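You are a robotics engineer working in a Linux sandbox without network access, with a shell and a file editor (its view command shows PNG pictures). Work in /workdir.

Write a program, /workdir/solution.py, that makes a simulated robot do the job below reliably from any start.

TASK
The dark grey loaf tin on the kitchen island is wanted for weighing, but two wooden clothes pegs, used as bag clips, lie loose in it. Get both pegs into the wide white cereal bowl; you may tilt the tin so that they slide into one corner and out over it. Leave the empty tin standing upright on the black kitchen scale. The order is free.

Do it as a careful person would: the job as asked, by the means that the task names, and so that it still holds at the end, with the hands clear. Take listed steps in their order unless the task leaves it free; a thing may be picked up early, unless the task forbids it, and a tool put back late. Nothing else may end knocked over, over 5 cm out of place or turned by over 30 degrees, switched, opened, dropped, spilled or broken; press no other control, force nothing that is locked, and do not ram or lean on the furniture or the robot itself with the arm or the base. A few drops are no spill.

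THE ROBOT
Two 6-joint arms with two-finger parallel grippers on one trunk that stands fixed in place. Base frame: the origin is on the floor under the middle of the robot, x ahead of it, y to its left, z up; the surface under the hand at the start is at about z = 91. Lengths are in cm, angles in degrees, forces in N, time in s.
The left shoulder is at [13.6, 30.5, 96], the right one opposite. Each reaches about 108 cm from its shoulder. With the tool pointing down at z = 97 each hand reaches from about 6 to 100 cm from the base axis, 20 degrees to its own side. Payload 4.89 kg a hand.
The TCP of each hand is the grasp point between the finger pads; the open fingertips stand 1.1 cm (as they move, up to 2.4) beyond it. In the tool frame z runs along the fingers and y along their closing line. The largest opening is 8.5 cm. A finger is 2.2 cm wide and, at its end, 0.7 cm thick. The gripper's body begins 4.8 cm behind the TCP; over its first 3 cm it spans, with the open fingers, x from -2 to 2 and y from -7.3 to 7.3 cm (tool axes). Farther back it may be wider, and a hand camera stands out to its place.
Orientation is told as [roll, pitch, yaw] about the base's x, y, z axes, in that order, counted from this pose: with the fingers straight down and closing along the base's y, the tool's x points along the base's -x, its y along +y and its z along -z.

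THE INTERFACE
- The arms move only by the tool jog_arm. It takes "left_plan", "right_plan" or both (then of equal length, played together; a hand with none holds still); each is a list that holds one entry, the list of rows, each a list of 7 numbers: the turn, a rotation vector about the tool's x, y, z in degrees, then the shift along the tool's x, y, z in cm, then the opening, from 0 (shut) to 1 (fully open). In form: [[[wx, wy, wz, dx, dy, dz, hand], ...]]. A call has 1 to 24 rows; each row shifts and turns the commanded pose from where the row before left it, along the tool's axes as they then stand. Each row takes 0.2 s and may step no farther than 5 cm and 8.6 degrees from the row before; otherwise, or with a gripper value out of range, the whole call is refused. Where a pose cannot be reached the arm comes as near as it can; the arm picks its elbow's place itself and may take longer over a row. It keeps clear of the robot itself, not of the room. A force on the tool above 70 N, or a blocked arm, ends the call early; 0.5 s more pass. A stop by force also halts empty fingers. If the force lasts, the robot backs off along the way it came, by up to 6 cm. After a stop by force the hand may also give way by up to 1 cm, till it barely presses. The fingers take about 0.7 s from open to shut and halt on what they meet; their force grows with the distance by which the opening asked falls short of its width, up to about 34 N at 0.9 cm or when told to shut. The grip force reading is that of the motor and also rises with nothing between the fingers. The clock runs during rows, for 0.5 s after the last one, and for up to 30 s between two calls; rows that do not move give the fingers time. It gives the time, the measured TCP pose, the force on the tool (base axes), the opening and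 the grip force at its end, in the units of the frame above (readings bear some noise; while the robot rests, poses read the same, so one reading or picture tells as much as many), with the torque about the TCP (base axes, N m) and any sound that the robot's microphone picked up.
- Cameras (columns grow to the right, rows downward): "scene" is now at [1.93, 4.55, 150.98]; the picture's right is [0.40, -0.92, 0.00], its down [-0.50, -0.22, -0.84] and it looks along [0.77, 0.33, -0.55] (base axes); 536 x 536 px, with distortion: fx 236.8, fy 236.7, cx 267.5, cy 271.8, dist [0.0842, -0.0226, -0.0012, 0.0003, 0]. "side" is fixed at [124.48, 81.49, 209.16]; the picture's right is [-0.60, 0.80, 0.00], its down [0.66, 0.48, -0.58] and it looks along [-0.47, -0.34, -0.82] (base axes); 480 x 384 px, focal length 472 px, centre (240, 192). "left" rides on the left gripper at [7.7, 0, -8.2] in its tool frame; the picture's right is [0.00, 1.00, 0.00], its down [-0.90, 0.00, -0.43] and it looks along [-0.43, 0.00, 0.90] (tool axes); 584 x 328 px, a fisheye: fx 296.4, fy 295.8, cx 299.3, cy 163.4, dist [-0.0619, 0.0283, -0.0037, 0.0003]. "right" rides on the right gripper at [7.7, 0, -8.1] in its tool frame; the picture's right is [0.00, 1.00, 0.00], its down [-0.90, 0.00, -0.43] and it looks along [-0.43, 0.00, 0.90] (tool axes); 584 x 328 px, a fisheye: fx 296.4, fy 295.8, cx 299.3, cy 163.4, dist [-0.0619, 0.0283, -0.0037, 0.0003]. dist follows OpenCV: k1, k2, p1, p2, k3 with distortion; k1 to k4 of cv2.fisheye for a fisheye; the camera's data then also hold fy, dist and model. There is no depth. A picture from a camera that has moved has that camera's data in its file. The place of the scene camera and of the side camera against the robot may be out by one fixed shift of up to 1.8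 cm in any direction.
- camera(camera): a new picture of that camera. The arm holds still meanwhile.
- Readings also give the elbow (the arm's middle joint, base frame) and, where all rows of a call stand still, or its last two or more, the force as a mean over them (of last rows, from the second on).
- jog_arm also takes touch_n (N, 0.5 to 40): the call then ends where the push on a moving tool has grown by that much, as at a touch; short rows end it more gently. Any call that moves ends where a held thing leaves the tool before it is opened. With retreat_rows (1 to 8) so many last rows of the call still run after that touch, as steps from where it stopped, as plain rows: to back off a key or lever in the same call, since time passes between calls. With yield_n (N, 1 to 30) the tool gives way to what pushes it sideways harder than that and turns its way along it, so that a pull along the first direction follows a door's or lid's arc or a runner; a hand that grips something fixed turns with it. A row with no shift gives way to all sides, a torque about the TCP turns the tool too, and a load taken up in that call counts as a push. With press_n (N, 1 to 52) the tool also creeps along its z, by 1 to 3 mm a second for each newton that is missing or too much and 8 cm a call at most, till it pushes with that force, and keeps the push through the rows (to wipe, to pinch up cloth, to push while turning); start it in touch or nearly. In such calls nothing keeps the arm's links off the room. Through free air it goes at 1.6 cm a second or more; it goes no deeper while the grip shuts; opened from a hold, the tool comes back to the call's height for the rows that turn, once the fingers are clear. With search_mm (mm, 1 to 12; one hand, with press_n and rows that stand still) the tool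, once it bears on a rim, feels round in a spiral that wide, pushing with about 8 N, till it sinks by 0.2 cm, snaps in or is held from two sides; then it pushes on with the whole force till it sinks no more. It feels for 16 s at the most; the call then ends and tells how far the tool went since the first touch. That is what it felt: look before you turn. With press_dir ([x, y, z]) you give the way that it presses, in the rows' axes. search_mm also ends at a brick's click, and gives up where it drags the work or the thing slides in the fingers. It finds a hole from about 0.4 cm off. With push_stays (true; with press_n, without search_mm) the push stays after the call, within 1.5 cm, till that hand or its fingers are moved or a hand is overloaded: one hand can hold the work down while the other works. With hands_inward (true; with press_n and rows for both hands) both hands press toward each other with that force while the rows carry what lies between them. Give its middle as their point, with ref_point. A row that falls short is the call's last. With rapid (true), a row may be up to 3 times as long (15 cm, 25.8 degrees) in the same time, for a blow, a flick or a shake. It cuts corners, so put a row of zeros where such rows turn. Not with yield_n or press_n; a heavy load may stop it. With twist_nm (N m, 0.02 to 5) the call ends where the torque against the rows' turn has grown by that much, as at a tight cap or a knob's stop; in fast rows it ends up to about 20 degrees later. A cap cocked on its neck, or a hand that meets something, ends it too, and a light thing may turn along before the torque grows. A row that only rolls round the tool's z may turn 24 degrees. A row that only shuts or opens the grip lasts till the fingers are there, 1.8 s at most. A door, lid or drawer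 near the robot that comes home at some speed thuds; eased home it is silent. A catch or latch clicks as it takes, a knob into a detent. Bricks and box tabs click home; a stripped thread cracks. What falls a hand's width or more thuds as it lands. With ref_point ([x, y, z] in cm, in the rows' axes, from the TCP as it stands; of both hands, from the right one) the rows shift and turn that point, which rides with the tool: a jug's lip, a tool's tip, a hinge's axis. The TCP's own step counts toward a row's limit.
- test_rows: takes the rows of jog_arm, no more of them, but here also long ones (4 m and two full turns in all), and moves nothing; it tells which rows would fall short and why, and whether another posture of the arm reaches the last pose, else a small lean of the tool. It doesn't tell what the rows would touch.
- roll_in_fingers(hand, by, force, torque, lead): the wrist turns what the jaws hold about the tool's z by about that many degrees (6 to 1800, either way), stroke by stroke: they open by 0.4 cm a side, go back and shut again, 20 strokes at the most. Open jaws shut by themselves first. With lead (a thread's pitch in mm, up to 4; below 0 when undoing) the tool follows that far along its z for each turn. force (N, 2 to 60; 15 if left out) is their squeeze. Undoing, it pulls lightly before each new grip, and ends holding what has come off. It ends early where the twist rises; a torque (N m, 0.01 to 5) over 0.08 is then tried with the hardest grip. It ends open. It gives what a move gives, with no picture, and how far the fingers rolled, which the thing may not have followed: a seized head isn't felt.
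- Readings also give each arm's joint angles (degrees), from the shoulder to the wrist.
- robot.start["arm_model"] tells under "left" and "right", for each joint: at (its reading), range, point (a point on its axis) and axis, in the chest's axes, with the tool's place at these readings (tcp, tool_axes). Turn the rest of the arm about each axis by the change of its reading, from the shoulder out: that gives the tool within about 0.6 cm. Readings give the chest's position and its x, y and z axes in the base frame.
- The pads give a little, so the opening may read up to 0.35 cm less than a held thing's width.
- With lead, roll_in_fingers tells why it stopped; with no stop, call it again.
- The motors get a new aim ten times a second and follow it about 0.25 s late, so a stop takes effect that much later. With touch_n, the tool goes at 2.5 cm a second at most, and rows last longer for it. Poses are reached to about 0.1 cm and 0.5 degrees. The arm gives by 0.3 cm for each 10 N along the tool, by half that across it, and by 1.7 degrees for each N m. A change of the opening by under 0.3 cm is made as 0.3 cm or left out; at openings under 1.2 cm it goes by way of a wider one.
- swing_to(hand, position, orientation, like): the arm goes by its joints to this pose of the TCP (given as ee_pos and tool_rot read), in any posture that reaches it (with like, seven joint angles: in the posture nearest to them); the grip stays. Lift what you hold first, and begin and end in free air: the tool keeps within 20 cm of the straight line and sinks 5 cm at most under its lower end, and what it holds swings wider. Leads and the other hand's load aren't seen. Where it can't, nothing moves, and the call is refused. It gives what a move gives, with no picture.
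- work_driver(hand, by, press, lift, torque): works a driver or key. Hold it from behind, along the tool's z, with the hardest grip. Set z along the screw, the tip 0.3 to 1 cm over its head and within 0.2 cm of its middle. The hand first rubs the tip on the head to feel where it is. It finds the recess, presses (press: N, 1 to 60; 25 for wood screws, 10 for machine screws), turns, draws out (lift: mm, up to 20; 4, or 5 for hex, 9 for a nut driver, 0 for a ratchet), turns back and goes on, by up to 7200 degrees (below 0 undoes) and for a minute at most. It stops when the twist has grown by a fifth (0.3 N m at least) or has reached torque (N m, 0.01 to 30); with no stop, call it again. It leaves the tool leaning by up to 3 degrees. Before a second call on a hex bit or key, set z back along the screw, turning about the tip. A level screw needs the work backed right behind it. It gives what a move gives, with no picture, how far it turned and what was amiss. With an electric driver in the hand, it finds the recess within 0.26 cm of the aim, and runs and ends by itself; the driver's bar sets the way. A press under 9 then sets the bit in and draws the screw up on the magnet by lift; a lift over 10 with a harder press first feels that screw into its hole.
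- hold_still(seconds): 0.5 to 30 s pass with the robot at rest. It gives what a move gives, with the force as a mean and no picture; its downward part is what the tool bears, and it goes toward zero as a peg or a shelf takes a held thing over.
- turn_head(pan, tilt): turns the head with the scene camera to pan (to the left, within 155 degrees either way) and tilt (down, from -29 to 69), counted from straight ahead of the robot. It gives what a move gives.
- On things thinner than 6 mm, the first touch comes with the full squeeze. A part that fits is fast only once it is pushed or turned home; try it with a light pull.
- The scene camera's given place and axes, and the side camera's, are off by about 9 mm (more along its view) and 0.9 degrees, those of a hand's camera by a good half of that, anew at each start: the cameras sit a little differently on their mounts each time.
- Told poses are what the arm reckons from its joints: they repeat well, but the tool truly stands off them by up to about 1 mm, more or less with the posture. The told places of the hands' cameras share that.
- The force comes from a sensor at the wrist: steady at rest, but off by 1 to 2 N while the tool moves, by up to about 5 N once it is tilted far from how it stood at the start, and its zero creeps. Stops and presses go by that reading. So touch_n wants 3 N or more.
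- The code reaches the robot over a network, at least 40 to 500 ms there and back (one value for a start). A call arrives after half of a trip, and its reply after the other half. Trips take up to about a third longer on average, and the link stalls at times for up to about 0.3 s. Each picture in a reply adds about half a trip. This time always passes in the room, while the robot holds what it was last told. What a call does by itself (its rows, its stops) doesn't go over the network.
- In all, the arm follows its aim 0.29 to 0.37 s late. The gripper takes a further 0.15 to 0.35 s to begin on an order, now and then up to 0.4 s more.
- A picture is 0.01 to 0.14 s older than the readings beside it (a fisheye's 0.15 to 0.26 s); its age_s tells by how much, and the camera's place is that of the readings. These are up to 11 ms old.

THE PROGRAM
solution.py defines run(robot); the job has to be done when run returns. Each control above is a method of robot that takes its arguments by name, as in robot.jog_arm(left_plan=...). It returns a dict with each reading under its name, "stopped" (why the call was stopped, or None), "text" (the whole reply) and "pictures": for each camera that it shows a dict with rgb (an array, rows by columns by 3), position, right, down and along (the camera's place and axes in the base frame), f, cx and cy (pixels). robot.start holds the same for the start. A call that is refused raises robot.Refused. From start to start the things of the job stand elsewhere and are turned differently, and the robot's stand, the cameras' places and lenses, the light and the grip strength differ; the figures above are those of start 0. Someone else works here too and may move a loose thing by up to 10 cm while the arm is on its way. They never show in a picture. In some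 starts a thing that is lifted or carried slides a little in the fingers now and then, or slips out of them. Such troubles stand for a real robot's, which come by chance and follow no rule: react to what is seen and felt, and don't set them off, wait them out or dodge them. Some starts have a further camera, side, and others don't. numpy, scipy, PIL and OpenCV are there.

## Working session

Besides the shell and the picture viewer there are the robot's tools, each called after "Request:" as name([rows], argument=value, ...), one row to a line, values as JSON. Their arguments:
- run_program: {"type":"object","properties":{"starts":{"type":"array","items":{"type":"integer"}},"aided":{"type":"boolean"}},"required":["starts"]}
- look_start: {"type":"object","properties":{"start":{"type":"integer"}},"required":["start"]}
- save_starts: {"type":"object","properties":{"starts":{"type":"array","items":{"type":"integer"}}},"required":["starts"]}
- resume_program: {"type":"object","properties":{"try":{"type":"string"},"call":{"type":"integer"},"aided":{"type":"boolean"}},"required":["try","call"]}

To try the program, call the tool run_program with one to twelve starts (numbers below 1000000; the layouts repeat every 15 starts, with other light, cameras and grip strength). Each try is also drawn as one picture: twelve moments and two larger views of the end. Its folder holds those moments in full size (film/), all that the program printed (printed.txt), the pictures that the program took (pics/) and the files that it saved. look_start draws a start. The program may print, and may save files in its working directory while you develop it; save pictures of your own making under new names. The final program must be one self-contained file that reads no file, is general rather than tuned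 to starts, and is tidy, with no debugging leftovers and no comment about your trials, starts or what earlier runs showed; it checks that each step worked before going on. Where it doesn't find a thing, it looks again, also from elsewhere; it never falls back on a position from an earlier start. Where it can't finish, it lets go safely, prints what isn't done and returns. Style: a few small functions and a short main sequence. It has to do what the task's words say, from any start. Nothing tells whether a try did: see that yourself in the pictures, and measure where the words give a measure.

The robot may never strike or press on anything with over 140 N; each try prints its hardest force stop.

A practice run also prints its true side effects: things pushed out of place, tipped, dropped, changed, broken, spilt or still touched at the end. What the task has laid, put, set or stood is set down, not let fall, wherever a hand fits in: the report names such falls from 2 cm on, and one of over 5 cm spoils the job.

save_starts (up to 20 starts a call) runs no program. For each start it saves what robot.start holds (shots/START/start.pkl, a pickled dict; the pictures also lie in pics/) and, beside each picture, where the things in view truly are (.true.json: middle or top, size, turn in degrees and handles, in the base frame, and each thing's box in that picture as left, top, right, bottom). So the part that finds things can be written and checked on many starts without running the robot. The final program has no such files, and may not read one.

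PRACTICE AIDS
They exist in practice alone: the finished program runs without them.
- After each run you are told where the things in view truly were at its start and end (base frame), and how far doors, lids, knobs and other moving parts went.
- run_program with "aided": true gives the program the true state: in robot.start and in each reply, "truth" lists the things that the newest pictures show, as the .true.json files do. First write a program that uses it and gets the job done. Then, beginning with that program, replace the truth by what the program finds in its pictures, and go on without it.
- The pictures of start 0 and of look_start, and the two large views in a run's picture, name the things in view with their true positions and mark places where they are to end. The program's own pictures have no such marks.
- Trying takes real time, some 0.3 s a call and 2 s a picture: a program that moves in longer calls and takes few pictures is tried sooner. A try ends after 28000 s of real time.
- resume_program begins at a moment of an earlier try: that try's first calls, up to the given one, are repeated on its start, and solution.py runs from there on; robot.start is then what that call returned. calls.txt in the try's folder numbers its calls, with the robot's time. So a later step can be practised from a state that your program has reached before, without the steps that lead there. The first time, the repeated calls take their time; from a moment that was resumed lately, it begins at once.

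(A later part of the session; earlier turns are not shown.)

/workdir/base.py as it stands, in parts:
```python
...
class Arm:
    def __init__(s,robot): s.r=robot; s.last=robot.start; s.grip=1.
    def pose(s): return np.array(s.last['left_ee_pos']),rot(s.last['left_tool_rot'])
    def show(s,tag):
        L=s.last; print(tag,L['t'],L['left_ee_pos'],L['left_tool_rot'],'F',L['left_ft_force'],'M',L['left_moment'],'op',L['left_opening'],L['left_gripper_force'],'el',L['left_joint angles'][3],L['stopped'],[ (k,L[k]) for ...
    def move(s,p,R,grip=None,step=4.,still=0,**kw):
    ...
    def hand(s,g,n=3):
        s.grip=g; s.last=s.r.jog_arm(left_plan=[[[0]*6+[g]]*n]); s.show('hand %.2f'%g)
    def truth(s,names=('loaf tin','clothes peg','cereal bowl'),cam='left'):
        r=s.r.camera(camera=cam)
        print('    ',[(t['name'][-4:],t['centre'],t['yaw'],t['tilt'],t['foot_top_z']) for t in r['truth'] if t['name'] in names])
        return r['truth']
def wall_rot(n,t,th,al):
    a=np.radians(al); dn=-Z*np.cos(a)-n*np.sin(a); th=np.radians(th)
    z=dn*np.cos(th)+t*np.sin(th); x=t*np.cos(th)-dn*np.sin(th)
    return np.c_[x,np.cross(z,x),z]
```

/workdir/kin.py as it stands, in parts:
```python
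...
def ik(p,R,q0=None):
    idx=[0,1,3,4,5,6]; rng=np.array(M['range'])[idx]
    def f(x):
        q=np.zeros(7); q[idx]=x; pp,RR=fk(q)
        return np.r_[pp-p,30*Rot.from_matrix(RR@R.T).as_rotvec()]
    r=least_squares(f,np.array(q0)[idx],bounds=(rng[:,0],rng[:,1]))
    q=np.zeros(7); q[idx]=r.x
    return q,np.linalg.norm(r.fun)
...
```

Request:
run_program(starts=[0], aided=true)

```text
start 0: the program ran to its end; ended at 72 s after 58 calls; force stops 0; side effects: scale was pushed out of place; picture: runs/003_start0/film.png
truly, at the start (base frame, cm): clothes peg middle [61.5, 36.1, 91.9], turned 135.0 degrees; cereal bowl middle [64.5, 14.0, 94.1], turned -60.0 degrees; clothes peg middle [68.6, 43.1, 91.9], turned 135.0 degrees; loaf tin middle [65.1, 39.6, 94.5], turned -135.0 degrees; kitchen scale pan top [96.0, 48.2, 94.0], turned -135.0 degrees; radio crank middle [39.5, -1.5, 102.1], turned to -0.0 degrees (shut 0.0, open 360.0); crank weather radio middle [41.9, 0.8, 95.8], turned -135.0 degrees; radio switch middle [39.2, 4.4, 94.3], turned to -0.0 degrees (shut 0.0, open 30.0); radio band dial middle [35.8, 1.0, 94.0], turned to 0.0 degrees (shut 0.0, open 120.0); nickel coin middle [57.8, -19.7, 91.1], turned -137.0 degrees; quarter coin middle [63.1, -16.9, 91.1], turned 136.0 degrees; nickel coin middle [61.2, -20.2, 91.1], turned 117.0 degrees; penny coin middle [60.3, -23.0, 91.1], turned 155.0 degrees
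truly, at the end (base frame, cm): clothes peg middle [63.7, 13.3, 92.1], turned 137.0 degrees; cereal bowl middle [64.5, 14.0, 94.1], turned -59.0 degrees; clothes peg middle [65.2, 14.7, 92.1], turned 134.0 degrees; loaf tin middle [91.8, 45.8, 94.5], turned -141.0 degrees; kitchen scale pan top [107.6, 58.6, 94.0], turned -137.0 degrees; radio crank middle [39.5, -1.5, 102.1], turned to -0.0 degrees (shut 0.0, open 360.0); kitchen scale tare button middle [97.3, 62.0, 94.1], slid to -0.0 (shut 0.0, open 0.2); crank weather radio middle [41.9, 0.8, 95.8], turned -135.0 degrees; radio switch middle [39.2, 4.4, 94.3], turned to -0.0 degrees (shut 0.0, open 30.0); radio band dial middle [35.8, 1.0, 94.0], turned to 0.0 degrees (shut 0.0, open 120.0); kitchen scale middle [106.3, 59.9, 92.5], turned -137.0 degrees; coffee mill crank middle [110.5, 62.4, 105.9], turned to 0.0 degrees (shut 0.0, open 360.0); grey pastry board middle [110.4, 28.2, 91.6], turned 139.0 degrees; coffee mill middle [117.5, 67.4, 100.3], turned -137.0 degrees; grounds cup middle [116.5, 68.4, 94.1], turned 133.0 degrees; nickel coin middle [57.8, -19.7, 91.1], turned -137.0 degrees
truly, parts that move: radio crank turns from 0 (shut) to 360 (open) degrees: -0 at the start, -0 to -0 on the way, -0 at the end; radio switch turns from 0 (shut) to 30 (open) degrees: -0 at the start, -0 to -0 on the way, -0 at the end; radio band dial turns from 0 (shut) to 120 (open) degrees: 0 at the start, 0 to 0 on the way, 0 at the end; kitchen scale tare button slides from 0 (shut) to 2 (open) mm: -0 at the start, -0 to -0 on the way, -0 at the end; island middle top drawer slides from 0 (shut) to 390 (open) mm: 0 at the start, 0 to 0 on the way, 0 at the end; island right drawer slides from 0 (shut) to 390 (open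) mm: 0 at the start, 0 to 0 on the way, 0 at the end; coffee mill crank turns from 0 (shut) to 360 (open) degrees: -0 at the start, -0 to -0 on the way, 0 at the end
0, 0, [91.6, 92.6]), (' tin', [65.2, 39.5, 94.5], -135.0, 0, [91.0, 98.1])]
move [ 58.2  40.8 102. ] 60.1 [58.26, 40.75, 101.91] [9.3, 37.6, -129.3] F [0.7, -0.8, -4.2] M [0.1, 0.27, 0.09] op 1.01 33.9 el 127.5 None []
     [(' peg', [63.7, 13.3, 92.1], 137.0, 0, [91.6, 92.6]), ('bowl', [64.5, 14.0, 94.1], -59.0, 0, [91.0, 97.1]), (' peg', [65.2, 14.7, 92.1], 134.0, 0, [91.6, 92.6]), (' tin', [64.2, 39.7, 97.8], -136.0, 14, [91.8, 103.8])]
     [(' peg', [63.7, 13.3, 92.1], 137.0, 0, [91.6, 92.6]), ('bowl', [64.5, 14.0, 94.1], -59.0, 0, [91.0, 97.1]), (' peg', [65.2, 14.7, 92.1], 134.0, 0, [91.6, 92.6]), (' tin', [64.2, 39.7, 97.8], -136.0, 14, [91.8, 103.8])]
move [ 89.1  49.4 102. ] 64.8 [88.87, 49.04, 102.44] [11.1, 37.6, -128.8] F [-11.1, -6.6, 5.1] M [-0.18, -0.04, -0.2] op 1.01 34.0 el 77.2 None []
     [(' peg', [63.7, 13.3, 92.1], 137.0, 0, [91.6, 92.6]), ('bowl', [64.5, 14.0, 94.1], -59.0, 0, [91.0, 97.1]), (' peg', [65.2, 14.7, 92.1], 134.0, 0, [91.6, 92.6]), (' tin', [93.9, 46.4, 98.4], -139.0, 22, [90.0, 106.8])]
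move [89.1 49.4 99. ] 66.3 [88.86, 49.0, 102.39] [11.2, 37.9, -128.7] F [-4.0, -2.6, -0.1] M [0.01, 0.21, 0.08] op 1.01 33.5 el 77.5 stopped in row 3 (left hand): the force on the tool changed by as much as was asked; the commanded pose now lies on the row's line, as far along as the tool got []
     [(' peg', [63.7, 13.3, 92.1], 137.0, 0, [91.6, 92.6]), ('bowl', [64.5, 14.0, 94.1], -59.0, 0, [91.0, 97.1]), (' peg', [65.2, 14.7, 92.1], 134.0, 0, [91.6, 92.6]), (' tin', [93.8, 46.4, 98.4], -139.0, 21, [90.0, 106.8])]
hand 0.50 69.6 [88.9, 49.01, 102.38] [11.5, 37.5, -128.7] F [0.3, -0.2, 0.1] M [-0.03, 0.02, 0.04] op 4.23 0.0 el 77.4 None []
     [(' peg', [63.7, 13.3, 92.1], 137.0, 0, [91.6, 92.6]), ('bowl', [64.5, 14.0, 94.1], -59.0, 0, [91.0, 97.1]), (' peg', [65.2, 14.7, 92.1], 134.0, 0, [91.6, 92.6]), (' tin', [91.8, 45.8, 94.5], -141.0, 0, [91.0, 98.0])]
move [ 84.9  45.2 107. ] 71.4 [84.95, 45.17, 106.99] [9.5, 37.5, -129.1] F [1.0, -1.0, -0.6] M [0.1, 0.08, 0.12] op 4.23 0.1 el 80.8 None []
     [(' peg', [63.7, 13.3, 92.1], 137.0, 0, [91.6, 92.6]), ('bowl', [64.5, 14.0, 94.1], -59.0, 0, [91.0, 97.1]), (' peg', [65.2, 14.7, 92.1], 134.0, 0, [91.6, 92.6]), (' tin', [91.8, 45.8, 94.5], -141.0, 0, [91.0, 98.0])]
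     [(' peg', [63.7, 13.3, 92.1], 137.0, 0, [91.6, 92.6]), ('bowl', [64.5, 14.0, 94.1], -59.0, 0, [91.0, 97.1]), (' peg', [65.2, 14.7, 92.1], 134.0, 0, [91.6, 92.6]), (' tin', [91.8, 45.8, 94.5], -141.0, 0, [91.0, 98.0])]
```

```bash
cd /workdir; grep -v '^left_\|^right_' runs/003_start0/printed.txt | sed "s/('bowl[^)]*)//; s/the force on the tool changed.*/TOUCH/" | cut -c1-230 | sed -n '1,22p;40,54p'; python3 -c "
import cv2,glob,numpy as np
fs=sorted(glob.glob('runs/003_start0/pics/*left.png'));print(len(fs))
ims=[cv2.imread(f) for f in fs]
ims=[ims[i] for i in (2,3,4,5,14,16,18,19)]
cv2.imwrite('v/a.png',np.vstack([np.hstack(ims[i:i+2]) for i in range(0,8,2)]))"
```

```text
move [ 61.5  36.1 104. ] 2.8 [61.51, 36.09, 103.98] [-0.1, 0.0, -45.1] F [-0.2, -0.3, 0.4] M [0.05, -0.02, 0.01] op 3.43 0.0 el 96.1 None []
     [(' peg', [61.5, 36.1, 91.9], 135.0, 0, [91.4, 92.4]), , (' peg', [68.6, 43.1, 91.9], 135.0, 0, [91.4, 92.4]), (' tin', [65.1, 39.6, 94.5], -135.0, 0, [91.0, 98.0])]
move [61.5 36.1 95.5] 4.4 [61.53, 36.09, 95.51] [-0.1, 0.0, -45.1] F [0.5, 0.2, 0.3] M [-0.05, 0.07, 0.01] op 3.43 0.0 el 104.2 None []
move [61.5 36.1 92. ] 6.8 [61.56, 36.11, 93.71] [0.0, 0.0, -45.1] F [-0.2, 0.2, 1.2] M [-0.06, -0.03, 0.02] op 3.43 0.0 el 105.8 stopped in row 9 (left hand): TOUCH
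t: 6.8
move [61.5 36.1 94.1] 7.8 [61.44, 36.06, 94.09] [-0.1, 0.0, -44.7] F [0.4, 0.0, -0.3] M [0.02, 0.05, 0.01] op 3.43 0.0 el 105.6 None []
hand 0.00 9.8 [61.44, 36.06, 94.08] [0.0, 0.0, -44.6] F [0.1, -0.1, -0.1] M [0.03, 0.02, 0.01] op 1.23 34.1 el 105.6 None []
     [(' peg', [61.5, 36.0, 91.9], 135.0, 0, [91.4, 92.4]), , (' peg', [68.6, 43.1, 91.9], 135.0, 0, [91.4, 92.4]), (' tin', [65.1, 39.6, 94.5], -135.0, 0, [91.0, 98.0])]
move [ 61.5  36.1 102.5] 11.6 [61.46, 36.17, 102.51] [0.0, 0.0, -45.1] F [-0.2, 0.6, -0.5] M [-0.07, -0.01, -0.01] op 1.23 33.2 el 97.8 None []
     [(' peg', [61.5, 36.1, 100.3], 135.0, 0, [99.8, 100.8]), , (' peg', [68.6, 43.1, 91.9], 135.0, 0, [91.4, 92.4]), (' tin', [65.1, 39.6, 94.5], -135.0, 0, [91.0, 98.0])]
move [ 63.7  13.2 102.5] 14.0 [63.65, 13.09, 102.45] [0.0, -0.1, -45.1] F [0.0, 0.9, -0.2] M [-0.13, 0.03, 0.01] op 1.23 33.5 el 82.9 None []
     [(' peg', [63.7, 13.1, 100.3], 135.0, 0, [99.8, 100.8]), , (' peg', [68.6, 43.1, 91.9], 135.0, 0, [91.4, 92.4]), (' tin', [65.1, 39.6, 94.5], -135.0, 0, [91.0, 98.0])]
move [63.7 13.2 96.5] 15.4 [63.65, 13.21, 96.54] [0.0, -0.1, -45.1] F [-0.2, 0.4, -0.1] M [-0.03, -0.03, 0.0] op 1.23 33.8 el 88.7 None []
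move [63.7 13.2 92. ] 18.0 [63.69, 13.25, 94.66] [0.0, 0.0, -45.0] F [0.3, 1.1, 0.2] M [-0.02, 0.04, 0.03] op 1.23 34.0 el 90.1 stopped in row 10 (left hand): TOUCH
     [(' peg', [63.7, 13.2, 92.5], 135.0, 0, [92.0, 93.0]), , (' peg', [68.6, 43.1, 91.9], 135.0, 0, [91.4, 92.4]), (' tin', [65.1, 39.6, 94.5], -135.0, 0, [91.0, 98.0])]
move [63.7 13.2 94.9] 19.2 [63.65, 13.22, 94.86] [0.0, 0.0, -45.1] F [0.1, 0.4, -0.2] M [-0.06, 0.03, 0.02] op 1.23 33.6 el 90.0 None []
hand 0.24 21.0 [63.65, 13.22, 94.87] [0.1, 0.3, -44.7] F [0.3, 0.3, 0.1] M [-0.04, 0.06, 0.0] op 2.13 0.0 el 89.8 None []
     [(' peg', [63.8, 13.4, 92.1], 137.0, 0, [91.6, 92.6]), , (' peg', [68.6, 43.1, 91.9], 135.0, 0, [91.4, 92.4]), (' tin', [65.1, 39.6, 94.5], -135.0, 0, [91.0, 98.0])]
move [ 63.7  13.2 104. ] 22.8 [63.68, 13.15, 103.95] [0.1, 0.2, -45.2] F [0.3, 0.4, 0.0] M [-0.05, 0.05, -0.02] op 2.13 0.1 el 81.1 None []
     [(' peg', [63.8, 13.4, 92.1], 137.0, 0, [91.6, 92.6]), , (' peg', [68.6, 43.1, 91.9], 135.0, 0, [91.4, 92.4]), (' tin', [65.1, 39.6, 94.5], -135.0, 0, [91.0, 98.0])]
move [ 68.6  43.1 104. ] 25.8 [68.52, 43.12, 103.94] [-0.1, -0.3, -44.8] F [0.1, 0.2, -0.2] M [-0.02, 0.02, -0.01] op 3.39 0.1 el 85.0 None []
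     [(' peg', [63.8, 13.4, 92.1], 137.0, 0, [91.6, 92.6]), , (' peg', [68.6, 43.1, 91.9], 135.0, 0, [91.4, 92.4]), (' tin', [65.1, 39.6, 94.5], -135.0, 0, [91.0, 98.0])]
     [(' peg', [63.7, 13.3, 92.1], 137.0, 0, [91.6, 92.6]), , (' peg', [65.2, 14.7, 92.1], 134.0, 0, [91.6, 92.6]), (' tin', [65.1, 39.6, 94.5], -135.0, 0, [91.0, 98.0])]
move [ 58.2  40.8 107. ] 50.0 [58.23, 40.83, 107.0] [10.1, 37.7, -128.8] F [1.2, -1.3, 0.1] M [0.1, 0.13, 0.15] op 5.11 0.0 el 123.2 None []
     [(' peg', [63.7, 13.3, 92.1], 137.0, 0, [91.6, 92.6]), , (' peg', [65.2, 14.7, 92.1], 134.0, 0, [91.6, 92.6]), (' tin', [65.1, 39.6, 94.5], -135.0, 0, [91.0, 98.0])]
move [ 58.2  40.8 101. ] 51.9 [58.27, 40.81, 100.98] [9.8, 37.2, -129.0] F [0.6, -0.8, -0.2] M [0.04, 0.06, 0.1] op 5.11 0.0 el 128.3 None []
     [(' peg', [63.7, 13.3, 92.1], 137.0, 0, [91.6, 92.6]), , (' peg', [65.2, 14.7, 92.1], 134.0, 0, [91.6, 92.6]), (' tin', [65.1, 39.6, 94.5], -135.0, 0, [91.0, 98.0])]
move [58.2 40.8 97. ] 54.5 [58.26, 40.83, 97.02] [10.1, 37.7, -128.8] F [0.7, -0.6, 0.5] M [-0.01, 0.11, 0.08] op 5.11 0.1 el 131.5 None []
     [(' peg', [63.7, 13.3, 92.1], 137.0, 0, [91.6, 92.6]), , (' peg', [65.2, 14.7, 92.1], 134.0, 0, [91.6, 92.6]), (' tin', [65.1, 39.6, 94.5], -135.0, 0, [91.0, 98.0])]
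hand 0.00 57.3 [58.26, 40.82, 97.06] [10.9, 37.6, -128.3] F [1.2, -1.2, 1.5] M [-0.04, -0.26, 0.12] op 1.01 34.0 el 131.7 None []
     [(' peg', [63.7, 13.3, 92.1], 137.0, 0, [91.6, 92.6]), , (' peg', [65.2, 14.7, 92.1], 134.0, 0, [91.6, 92.6]), (' tin', [65.2, 39.5, 94.5], -135.0, 0, [91.0, 98.1])]
move [ 58.2  40.8 102. ] 60.1 [58.26, 40.75, 101.91] [9.3, 37.6, -129.3] F [0.7, -0.8, -4.2] M [0.1, 0.27, 0.09] op 1.01 33.9 el 127.5 None []
     [(' peg', [63.7, 13.3, 92.1], 137.0, 0, [91.6, 92.6]), , (' peg', [65.2, 14.7, 92.1], 134.0, 0, [91.6, 92.6]), (' tin', [64.2, 39.7, 97.8], -136.0, 14, [91.8, 103.8])]
     [(' peg', [63.7, 13.3, 92.1], 137.0, 0, [91.6, 92.6]), , (' peg', [65.2, 14.7, 92.1], 134.0, 0, [91.6, 92.6]), (' tin', [64.2, 39.7, 97.8], -136.0, 14, [91.8, 103.8])]
move [ 89.1  49.4 102. ] 64.8 [88.87, 49.04, 102.44] [11.1, 37.6, -128.8] F [-11.1, -6.6, 5.1] M [-0.18, -0.04, -0.2] op 1.01 34.0 el 77.2 None []
     [(' peg', [63.7, 13.3, 92.1], 137.0, 0, [91.6, 92.6]), , (' peg', [65.2, 14.7, 92.1], 134.0, 0, [91.6, 92.6]), (' tin', [93.9, 46.4, 98.4], -139.0, 22, [90.0, 106.8])]
move [89.1 49.4 99. ] 66.3 [88.86, 49.0, 102.39] [11.2, 37.9, -128.7] F [-4.0, -2.6, -0.1] M [0.01, 0.21, 0.08] op 1.01 33.5 el 77.5 stopped in row 3 (left hand): TOUCH
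24
```

View /workdir/v/a.png

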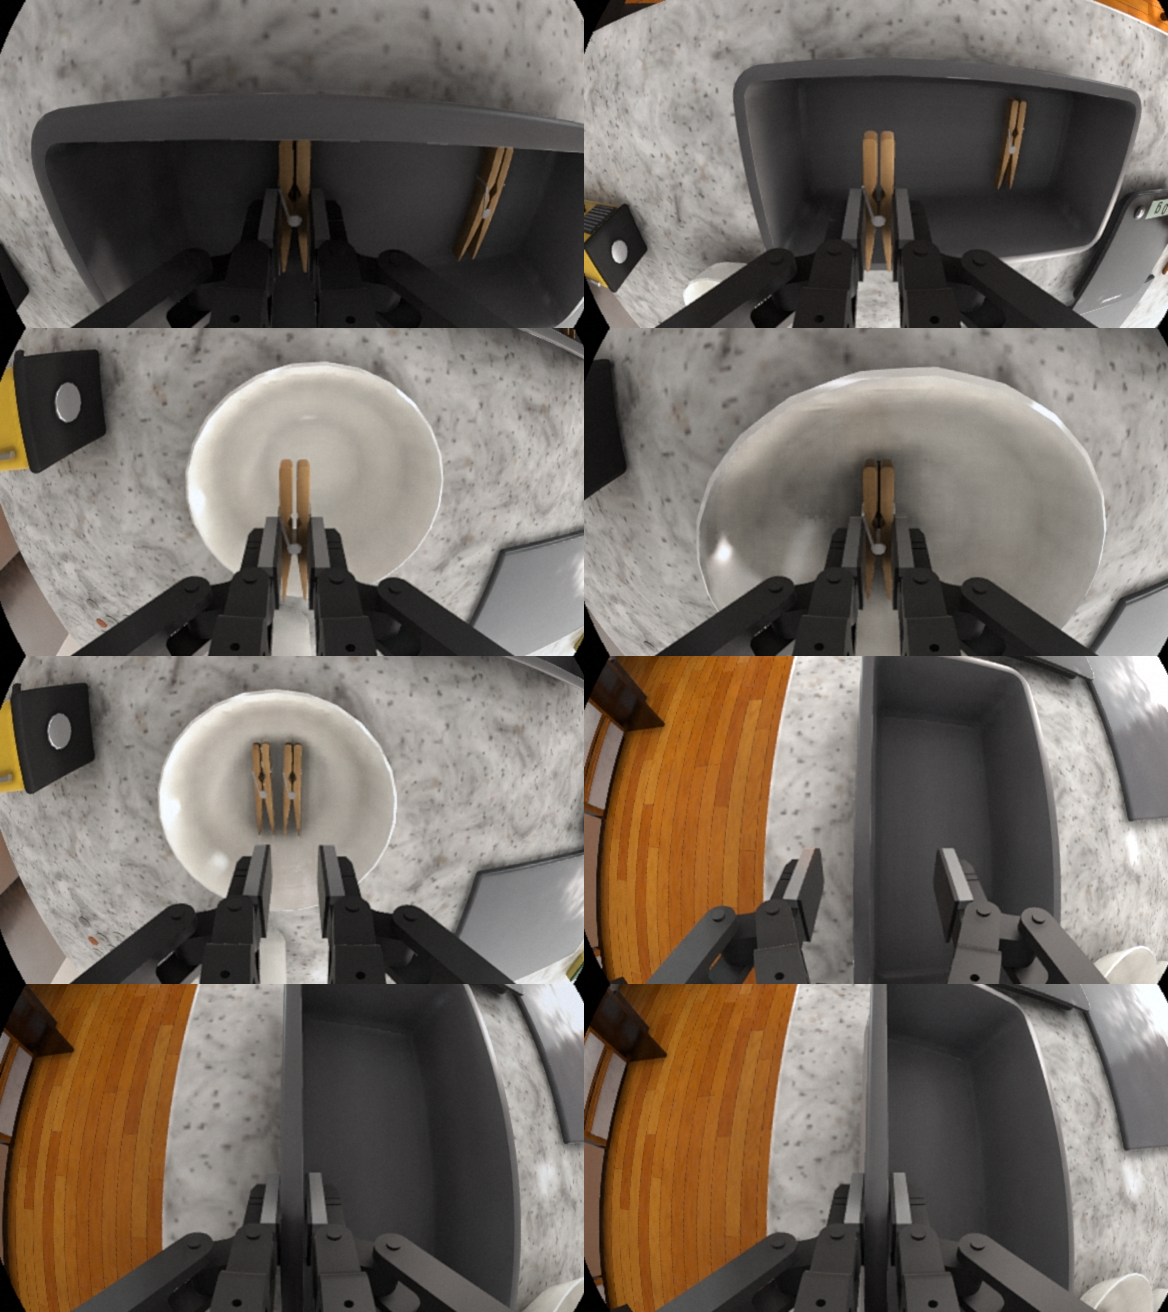

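```bash
cd /workdir; cat base.py > solution.py; cat >> solution.py <<'E'
def run(robot):
    a=Arm(robot); a.show=lambda t:None
    def tin(cam='left'):
        r=robot.camera(camera=cam)
        return [t for t in r['truth'] if t['name']=='loaf tin'][0]
    def rep(tag):
        t=tin(); L=a.last
        print('   ',tag,(np.array(t['centre'])-c0).round(1),t['yaw'],'tilt',t['tilt'],t['foot_top_z'],'F',L['left_ft_force'],'M',L['left_moment'],'op',L['left_opening'],L['left_tool_rot'],L['stopped'])
    t=[t for t in robot.start['truth'] if t['name']=='loaf tin'][0]
    for kind,off,th,al,dep in [('long',0,0,8,1.5),('long',0,40,8,1.0),('long',0,45,8,1.5),('long',-1.5,42,8,1.5),('long',-1.5,42,0,1.5),('long',-1.5,42,16,1.5),('long',-3,42,8,1.5),('end',0,0,8,1.5),('end',0,35,8,1.5),('end',0,35,16,1.5)]:
        c0=np.array(t['centre']); y=np.radians(t['yaw']+180); u=np.array([np.cos(y),np.sin(y),0]); v=np.cross(Z,u)
        print(kind,off,th,al,dep)
        if kind=='long': R=wall_rot(v,u,th,al); g=c0*[1,1,0]+5.8*v+off*u+Z*(98-dep)
        else: R=wall_rot(-u,v,-th,al); g=c0*[1,1,0]-11.8*u+Z*(98-dep)
        a.move(g+Z*9,R,grip=0.45)
        a.move(g+Z*4,R)
        a.move(g,R,step=0.6,touch_n=6); rep('down')
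        a.hand(0,3); rep('shut')
        a.move(g+Z*6,R,step=1,still=5); rep('lift')
        a.move(g+Z*6+u*5,R,step=2); a.move(g+Z*6,R,step=2,still=10); rep('shake')
        a.move(g,R,step=0.6); a.hand(0.45)
        a.move(g+Z*9,R); t=tin()
E
```

```text
(no output)
```

Request:
run_program(starts=[2], aided=true)

```text
start 2: the program ran to its end; ended at 219 s after 150 calls; force stops 0; side effects: none; picture: runs/004_start2/film.png
truly, at the start (base frame, cm): clothes peg middle [70.2, 34.4, 91.9], turned 135.0 degrees; cereal bowl middle [47.2, 16.2, 94.1], turned -28.0 degrees; clothes peg middle [77.3, 41.5, 91.9], turned 135.0 degrees; loaf tin middle [73.8, 38.0, 94.5], turned -135.0 degrees; kitchen scale pan top [104.7, 46.6, 94.0], turned -135.0 degrees; radio crank middle [48.2, -3.2, 102.1], turned to -0.0 degrees (shut 0.0, open 360.0); radio band dial middle [44.5, -0.6, 94.0], turned to 0.0 degrees (shut 0.0, open 120.0); crank weather radio middle [50.6, -0.8, 95.8], turned -135.0 degrees; radio switch middle [47.9, 2.7, 94.3], turned to -0.0 degrees (shut 0.0, open 30.0); nickel coin middle [54.2, -9.1, 91.1], turned -137.0 degrees; nickel coin middle [57.7, -9.6, 91.1], turned 117.0 degrees; penny coin middle [56.8, -12.4, 91.1], turned 155.0 degrees; quarter coin middle [59.6, -6.3, 91.1], turned 136.0 degrees; quarter coin middle [60.1, -10.6, 91.1], turned 83.0 degrees; penny coin middle [61.3, -8.4, 91.1], turned 102.0 degrees; quarter coin middle [58.5, -15.1, 91.1], turned -171.0 degrees
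truly, at the end (base frame, cm): clothes peg middle [69.4, 34.6, 91.9], turned 139.0 degrees; cereal bowl middle [47.2, 16.2, 94.1], turned -28.0 degrees; clothes peg middle [76.2, 42.2, 91.9], turned 139.0 degrees; loaf tin middle [72.6, 38.4, 94.5], turned -131.0 degrees; kitchen scale pan top [104.7, 46.6, 94.0], turned -135.0 degrees; radio crank middle [48.2, -3.2, 102.1], turned to -0.0 degrees (shut 0.0, open 360.0); radio band dial middle [44.5, -0.6, 94.0], turned to 0.0 degrees (shut 0.0, open 120.0); crank weather radio middle [50.6, -0.8, 95.8], turned -135.0 degrees; radio switch middle [47.9, 2.7, 94.3], turned to -0.0 degrees (shut 0.0, open 30.0); kitchen scale tare button middle [94.3, 49.7, 94.1], slid to -0.0 (shut 0.0, open 0.2); nickel coin middle [54.2, -9.1, 91.1], turned -137.0 degrees; mug middle [82.0, -3.5, 95.8], turned -165.0 degrees; quarter coin middle [59.6, -6.3, 91.1], turned 136.0 degrees; nickel coin middle [57.7, -9.6, 91.1], turned 117.0 degrees; penny coin middle [56.8, -12.4, 91.1], turned 155.0 degrees; penny coin middle [61.3, -8.4, 91.1], turned 102.0 degrees
truly, parts that move: radio crank turns from 0 (shut) to 360 (open) degrees: -0 at the start, -0 to -0 on the way, -0 at the end; radio band dial turns from 0 (shut) to 120 (open) degrees: 0 at the start, 0 to 0 on the way, 0 at the end; radio switch turns from 0 (shut) to 30 (open) degrees: -0 at the start, -0 to -0 on the way, -0 at the end; kitchen scale tare button slides from 0 (shut) to 2 (open) mm: -0 at the start, -0 to -0 on the way, -0 at the end
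op 3.84 [21.3, 40.3, -117.5] None
    shut [-0.1  0.1  0. ] -132.0 tilt 0 [91.0, 98.0] F [3.5, 0.3, -1.1] M [0.02, 0.2, 0.08] op 1.09 [21.6, 39.9, -117.3] None
    lift [-0.2  0.1  5.9] -132.0 tilt 1 [96.7, 104.0] F [2.0, 0.8, -6.6] M [0.16, 0.31, 0.05] op 1.09 [20.9, 40.1, -118.2] None
    shake [-0.3  0.2  5.9] -132.0 tilt 1 [96.7, 104.0] F [2.4, 1.0, -6.2] M [0.13, 0.35, 0.04] op 1.09 [21.2, 40.0, -118.4] None
long -3 42 8 1.5
    down [0. 0. 0.] -132.0 tilt 0 [91.0, 98.0] F [1.9, 1.1, -1.8] M [-0.04, 0.15, 0.07] op 3.89 [10.7, 41.4, -124.8] None
    shut [ 0.  -0.1  0. ] -132.0 tilt 0 [91.0, 98.1] F [2.6, 0.0, -0.4] M [-0.42, -0.11, -0.02] op 1.01 [11.4, 41.6, -124.5] None
    lift [-0.8  0.   4.7] -133.0 tilt 11 [93.6, 104.8] F [1.8, 1.0, -6.3] M [0.07, 0.33, 0.04] op 1.04 [9.9, 41.4, -125.4] None
    shake [-0.8 -0.1  4.9] -133.0 tilt 11 [93.8, 104.9] F [2.0, 1.4, -6.2] M [0.06, 0.39, 0.05] op 1.04 [10.7, 41.6, -124.8] None
end 0 0 8 1.5
    down [0. 0. 0.] -131.0 tilt 0 [91.0, 98.0] F [0.3, 0.5, -0.1] M [-0.07, 0.09, 0.05] op 3.81 [7.9, -0.2, -40.9] None
    shut [0.  0.1 0. ] -131.0 tilt 0 [91.0, 98.0] F [2.1, 0.7, 0.5] M [0.49, -0.45, -0.05] op 1.04 [9.0, -0.2, -41.1] None
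    lift [-0.2 -0.3  4.7] -131.0 tilt 7 [94.3, 104.2] F [0.5, 0.1, -4.9] M [-0.34, 0.4, 0.01] op 1.09 [6.4, 0.1, -41.0] None
    shake [-0.3 -0.2  5.1] -131.0 tilt 5 [95.0, 104.3] F [0.6, 0.5, -4.7] M [-0.37, 0.41, 0.01] op 1.09 [8.2, 0.1, -41.0] None
end 0 35 8 1.5
    down [0. 0. 0.] -131.0 tilt 0 [91.0, 98.0] F [0.8, -1.6, -0.1] M [0.21, 0.15, 0.16] op 3.81 [9.6, -34.6, -46.4] None
    shut [0.1 0.  0. ] -131.0 tilt 0 [91.0, 98.0] F [0.9, -0.5, 0.1] M [0.52, -0.12, 0.28] op 1.01 [10.8, -34.5, -47.1] None
    lift [-0.6 -0.4  3.8] -130.0 tilt 11 [92.6, 104.1] F [0.5, -1.7, -4.8] M [-0.11, 0.33, 0.13] op 1.04 [8.6, -34.8, -46.0] None
    shake [-0.6 -0.5  4. ] -130.0 tilt 10 [92.7, 104.2] F [0.9, -1.7, -4.5] M [-0.12, 0.43, 0.11] op 1.01 [9.5, -34.8, -46.6] None
end 0 35 16 1.5
    down [0. 0. 0.] -131.0 tilt 0 [91.0, 98.0] F [1.5, -1.1, -0.7] M [0.13, 0.2, 0.11] op 3.81 [19.1, -33.0, -52.0] None
    shut [-0.1 -0.1  0. ] -131.0 tilt 0 [91.0, 98.0] F [2.0, -0.2, 0.3] M [0.13, 0.35, -0.05] op 1.12 [19.2, -33.0, -51.9] None
    lift [-0.2 -0.2  5.3] -131.0 tilt 3 [95.6, 104.1] F [1.4, -1.3, -4.7] M [-0.2, 0.47, 0.09] op 1.01 [19.3, -33.9, -51.7] None
    shake [-0.1 -0.3  5.3] -131.0 tilt 3 [95.7, 104.0] F [1.2, -0.9, -5.3] M [-0.26, 0.41, 0.07] op 1.01 [19.3, -33.3, -52.2] None
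```

```bash
cd /workdir; cat $(ls -d runs/* | tail -1)/printed.txt | cut -c1-200
```

```text
long 0 0 8 1.5
    down [0. 0. 0.] -135.0 tilt 0 [91.0, 98.0] F [0.1, -0.5, 0.4] M [0.1, 0.05, 0.04] op 3.81 [8.0, 0.0, -134.9] None
    shut [-0.1  0.   0. ] -135.0 tilt 0 [91.0, 98.1] F [-0.1, -0.2, 2.6] M [-0.28, -0.31, -0.04] op 1.04 [8.8, 0.0, -135.0] None
    lift [-0.2  0.1  5.6] -135.0 tilt 4 [96.1, 104.0] F [0.3, -0.7, -4.6] M [0.26, 0.23, 0.0] op 1.12 [7.2, 0.0, -134.9] None
    shake [-0.1  0.2  5.8] -135.0 tilt 3 [96.4, 104.2] F [0.2, -0.1, -4.2] M [0.18, 0.21, 0.01] op 1.12 [8.2, -0.2, -134.9] None
long 0 40 8 1.0
    down [0. 0. 0.] -135.0 tilt 0 [91.0, 98.0] F [1.5, 1.1, -1.2] M [-0.05, 0.17, 0.05] op 3.84 [10.5, 39.5, -128.5] None
    shut [0.1 0.  0. ] -135.0 tilt 0 [91.0, 98.1] F [2.2, 0.7, -0.7] M [-0.26, -0.07, -0.01] op 1.01 [11.1, 39.4, -128.1] None
    lift [0.  0.  5.6] -135.0 tilt 3 [96.2, 104.0] F [1.9, 1.0, -6.1] M [0.16, 0.32, 0.04] op 1.01 [9.7, 39.8, -129.0] None
    shake [0.  0.1 5.9] -135.0 tilt 2 [96.6, 104.2] F [2.1, 1.3, -5.7] M [0.12, 0.36, 0.02] op 1.01 [10.6, 39.6, -128.4] None
long 0 45 8 1.5
    down [0. 0. 0.] -135.0 tilt 0 [91.0, 98.0] F [2.0, 1.5, -1.6] M [-0.06, 0.18, 0.02] op 3.81 [11.0, 44.3, -127.4] None
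    shut [0. 0. 0.] -135.0 tilt 0 [91.0, 98.0] F [2.6, 0.7, -1.1] M [-0.19, -0.21, -0.08] op 0.95 [12.3, 44.6, -126.5] None
    lift [-0.4  0.4  4.9] -135.0 tilt 10 [94.7, 104.1] F [1.9, 1.0, -6.6] M [0.18, 0.24, 0.06] op 1.04 [10.4, 44.3, -127.5] None
    shake [-0.4  0.5  5. ] -135.0 tilt 10 [95.0, 104.1] F [2.4, 1.5, -6.0] M [0.13, 0.34, 0.06] op 1.04 [11.3, 44.4, -126.9] None
long -1.5 42 8 1.5
    down [0. 0. 0.] -135.0 tilt 0 [91.0, 98.0] F [1.6, 1.1, -1.6] M [-0.05, 0.15, 0.06] op 3.81 [11.1, 41.4, -127.6] None
    shut [0. 0. 0.] -135.0 tilt 0 [91.0, 98.0] F [2.2, 0.1, -1.2] M [-0.11, -0.2, -0.09] op 1.01 [11.8, 41.3, -127.3] None
    lift [-0.4  0.4  5.1] -136.0 tilt 9 [95.0, 104.2] F [1.5, 1.5, -5.9] M [0.07, 0.31, -0.01] op 1.04 [9.8, 41.5, -128.5] None
    shake [-0.4  0.4  5.2] -136.0 tilt 8 [95.2, 104.3] F [2.2, 1.3, -6.4] M [0.1, 0.33, 0.04] op 1.04 [10.7, 41.4, -127.9] None
long -1.5 42 0 1.5
    down [0. 0. 0.] -134.0 tilt 0 [91.0, 98.0] F [1.8, 1.4, -1.6] M [-0.06, 0.19, 0.06] op 3.81 [-0.2, 41.8, -134.0] None
    shut [0.  0.  0.2] -134.0 tilt 3 [90.9, 98.6] F [4.0, -1.4, 6.7] M [-0.95, -0.71, -0.08] op 1.15 [3.4, 42.4, -132.0] None
    lift [-0.8  0.7  3.8] -134.0 tilt 19 [92.5, 104.1] F [2.0, 1.4, -6.6] M [0.11, 0.33, 0.04] op 1.09 [-3.7, 41.6, -136.0] None
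    shake [-0.8  0.6  4.5] -135.0 tilt 16 [93.5, 104.5] F [2.0, 1.8, -6.0] M [0.01, 0.37, 0.04] op 1.04 [0.2, 42.2, -133.8] None
long -1.5 42 16 1.5
    down [0. 0. 0.] -132.0 tilt 0 [91.0, 98.0] F [1.5, 0.8, -1.8] M [0.02, 0.1, 0.08] op 3.84 [21.3, 40.3, -117.5] None
    shut [-0.1  0.1  0. ] -132.0 tilt 0 [91.0, 98.0] F [3.5, 0.3, -1.1] M [0.02, 0.2, 0.08] op 1.09 [21.6, 39.9, -117.3] None
    lift [-0.2  0.1  5.9] -132.0 tilt 1 [96.7, 104.0] F [2.0, 0.8, -6.6] M [0.16, 0.31, 0.05] op 1.09 [20.9, 40.1, -118.2] None
    shake [-0.3  0.2  5.9] -132.0 tilt 1 [96.7, 104.0] F [2.4, 1.0, -6.2] M [0.13, 0.35, 0.04] op 1.09 [21.2, 40.0, -118.4] None
long -3 42 8 1.5
    down [0. 0. 0.] -132.0 tilt 0 [91.0, 98.0] F [1.9, 1.1, -1.8] M [-0.04, 0.15, 0.07] op 3.89 [10.7, 41.4, -124.8] None
    shut [ 0.  -0.1  0. ] -132.0 tilt 0 [91.0, 98.1] F [2.6, 0.0, -0.4] M [-0.42, -0.11, -0.02] op 1.01 [11.4, 41.6, -124.5] None
    lift [-0.8  0.   4.7] -133.0 tilt 11 [93.6, 104.8] F [1.8, 1.0, -6.3] M [0.07, 0.33, 0.04] op 1.04 [9.9, 41.4, -125.4] None
    shake [-0.8 -0.1  4.9] -133.0 tilt 11 [93.8, 104.9] F [2.0, 1.4, -6.2] M [0.06, 0.39, 0.05] op 1.04 [10.7, 41.6, -124.8] None
end 0 0 8 1.5
    down [0. 0. 0.] -131.0 tilt 0 [91.0, 98.0] F [0.3, 0.5, -0.1] M [-0.07, 0.09, 0.05] op 3.81 [7.9, -0.2, -40.9] None
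    shut [0.  0.1 0. ] -131.0 tilt 0 [91.0, 98.0] F [2.1, 0.7, 0.5] M [0.49, -0.45, -0.05] op 1.04 [9.0, -0.2, -41.1] None
    lift [-0.2 -0.3  4.7] -131.0 tilt 7 [94.3, 104.2] F [0.5, 0.1, -4.9] M [-0.34, 0.4, 0.01] op 1.09 [6.4, 0.1, -41.0] None
    shake [-0.3 -0.2  5.1] -131.0 tilt 5 [95.0, 104.3] F [0.6, 0.5, -4.7] M [-0.37, 0.41, 0.01] op 1.09 [8.2, 0.1, -41.0] None
end 0 35 8 1.5
    down [0. 0. 0.] -131.0 tilt 0 [91.0, 98.0] F [0.8, -1.6, -0.1] M [0.21, 0.15, 0.16] op 3.81 [9.6, -34.6, -46.4] None
    shut [0.1 0.  0. ] -131.0 tilt 0 [91.0, 98.0] F [0.9, -0.5, 0.1] M [0.52, -0.12, 0.28] op 1.01 [10.8, -34.5, -47.1] None
    lift [-0.6 -0.4  3.8] -130.0 tilt 11 [92.6, 104.1] F [0.5, -1.7, -4.8] M [-0.11, 0.33, 0.13] op 1.04 [8.6, -34.8, -46.0] None
    shake [-0.6 -0.5  4. ] -130.0 tilt 10 [92.7, 104.2] F [0.9, -1.7, -4.5] M [-0.12, 0.43, 0.11] op 1.01 [9.5, -34.8, -46.6] None
end 0 35 16 1.5
    down [0. 0. 0.] -131.0 tilt 0 [91.0, 98.0] F [1.5, -1.1, -0.7] M [0.13, 0.2, 0.11] op 3.81 [19.1, -33.0, -52.0] None
    shut [-0.1 -0.1  0. ] -131.0 tilt 0 [91.0, 98.0] F [2.0, -0.2, 0.3] M [0.13, 0.35, -0.05] op 1.12 [19.2, -33.0, -51.9] None
    lift [-0.2 -0.2  5.3] -131.0 tilt 3 [95.6, 104.1] F [1.4, -1.3, -4.7] M [-0.2, 0.47, 0.09] op 1.01 [19.3, -33.9, -51.7] None
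    shake [-0.1 -0.3  5.3] -131.0 tilt 3 [95.7, 104.0] F [1.2, -0.9, -5.3] M [-0.26, 0.41, 0.07] op 1.01 [19.3, -33.3, -52.2] None
```

```bash
cd /workdir; cat > k2.py <<'E'
from kin import *
from base import wall_rot
u=np.array([1,1,0])/2**.5; v=np.array([-1,1,0])/2**.5; Z=np.array([0,0,1.])
for c in ([111.4,32.8,0],[107.9,36.3,0],[90.4,46.7,0]):
  c=np.array(c); print(c)
  for turn in (0,-10,-20):
    Q=Rot.from_euler('z',turn,degrees=True).as_matrix(); uu,vv=Q@u,Q@v
    for name,off in [('mid',0),('-1.5',-1.5)]:
        out=[]
        for th in (0,25,30,35,40,45):
            R=wall_rot(vv,uu,th,17)
            q,e=ik(c+5.8*vv+off*uu+[0,0,102],R,[10,50,0,40,90,90,-130])
            out.append('%d:%.1f(el %.0f)'%(th,e,q[3]))
        print('  ',turn,name,out)
E
python3 k2.py
python3 - <<'E'
s=open('/workdir/solution.py').read()
import re
i=s.index("[('long',0,0,8,1.5)"); j=s.index("]:",i)
s=s[:i]+"[('long',0,0,17,1.5),('long',0,25,17,1.8),('long',0,35,14,1.5),('long',0,35,17,1.5),('long',0,35,20,1.5),('long',0,35,17,0.8),('long',0,35,17,2.2),('long',0,42,17,0.8),('long',0,42,17,2.0),('long',-2,42,17,1.4),('long',-3.5,42,17,1.4),('long',2,42,17,1.4)"+s[j:]
s=s.replace("; rep('down')","; a.last['stopped'] and rep('down')").replace("; rep('lift')","")
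open('/workdir/solution.py','w').write(s)
E
```

```text
[111.4  32.8   0. ]
   0 mid ['0:6.2(el 2)', '25:1.2(el 2)', '30:0.4(el 2)', '35:0.0(el 12)', '40:0.0(el 20)', '45:0.0(el 24)']
   0 -1.5 ['0:5.4(el 2)', '25:0.4(el 2)', '30:0.0(el 13)', '35:0.0(el 21)', '40:0.0(el 26)', '45:0.0(el 29)']
   -10 mid ['0:7.5(el 2)', '25:1.4(el 2)', '30:0.4(el 2)', '35:0.0(el 15)', '40:0.0(el 23)', '45:0.0(el 28)']
   -10 -1.5 ['0:6.6(el 2)', '25:0.5(el 2)', '30:0.0(el 15)', '35:0.0(el 24)', '40:0.0(el 30)', '45:0.0(el 34)']
   -20 mid ['0:9.0(el 2)', '25:2.1(el 2)', '30:0.9(el 2)', '35:0.0(el 11)', '40:0.0(el 22)', '45:0.0(el 29)']
   -20 -1.5 ['0:7.9(el 2)', '25:1.0(el 2)', '30:0.0(el 10)', '35:0.0(el 23)', '40:0.0(el 30)', '45:0.0(el 35)']
[107.9  36.3   0. ]
   0 mid ['0:3.6(el 2)', '25:0.0(el 27)', '30:0.0(el 33)', '35:0.0(el 37)', '40:0.0(el 40)', '45:0.0(el 43)']
   0 -1.5 ['0:2.8(el 2)', '25:0.0(el 32)', '30:0.0(el 37)', '35:0.0(el 41)', '40:0.0(el 44)', '45:0.0(el 46)']
   -10 mid ['0:5.0(el 2)', '25:0.0(el 24)', '30:0.0(el 32)', '35:0.0(el 38)', '40:0.0(el 42)', '45:0.0(el 45)']
   -10 -1.5 ['0:4.1(el 2)', '25:0.0(el 31)', '30:0.0(el 37)', '35:0.0(el 42)', '40:0.0(el 46)', '45:0.0(el 49)']
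   -20 mid ['0:6.5(el 2)', '25:0.0(el 17)', '30:0.0(el 28)', '35:0.0(el 36)', '40:0.0(el 41)', '45:0.0(el 45)']
   -20 -1.5 ['0:5.5(el 2)', '25:0.0(el 27)', '30:0.0(el 35)', '35:0.0(el 41)', '40:0.0(el 46)', '45:0.0(el 50)']
[90.4 46.7  0. ]
   0 mid ['0:0.0(el 59)', '25:0.0(el 80)', '30:0.0(el 83)', '35:0.0(el 85)', '40:0.0(el 87)', '45:0.0(el 89)']
   0 -1.5 ['0:0.0(el 62)', '25:0.0(el 82)', '30:0.0(el 85)', '35:0.0(el 87)', '40:0.0(el 89)', '45:0.0(el 91)']
   -10 mid ['0:0.0(el 53)', '25:0.0(el 78)', '30:0.0(el 82)', '35:0.0(el 85)', '40:0.0(el 87)', '45:0.0(el 89)']
   -10 -1.5 ['0:0.0(el 57)', '25:0.0(el 81)', '30:0.0(el 84)', '35:0.0(el 87)', '40:0.0(el 90)', '45:0.0(el 92)']
   -20 mid ['0:0.5(el 46)', '25:0.0(el 75)', '30:0.0(el 79)', '35:0.0(el 83)', '40:0.0(el 86)', '45:0.0(el 89)']
   -20 -1.5 ['0:0.5(el 51)', '25:0.0(el 78)', '30:0.0(el 82)', '35:0.0(el 86)', '40:0.0(el 89)', '45:0.0(el 91)']
```

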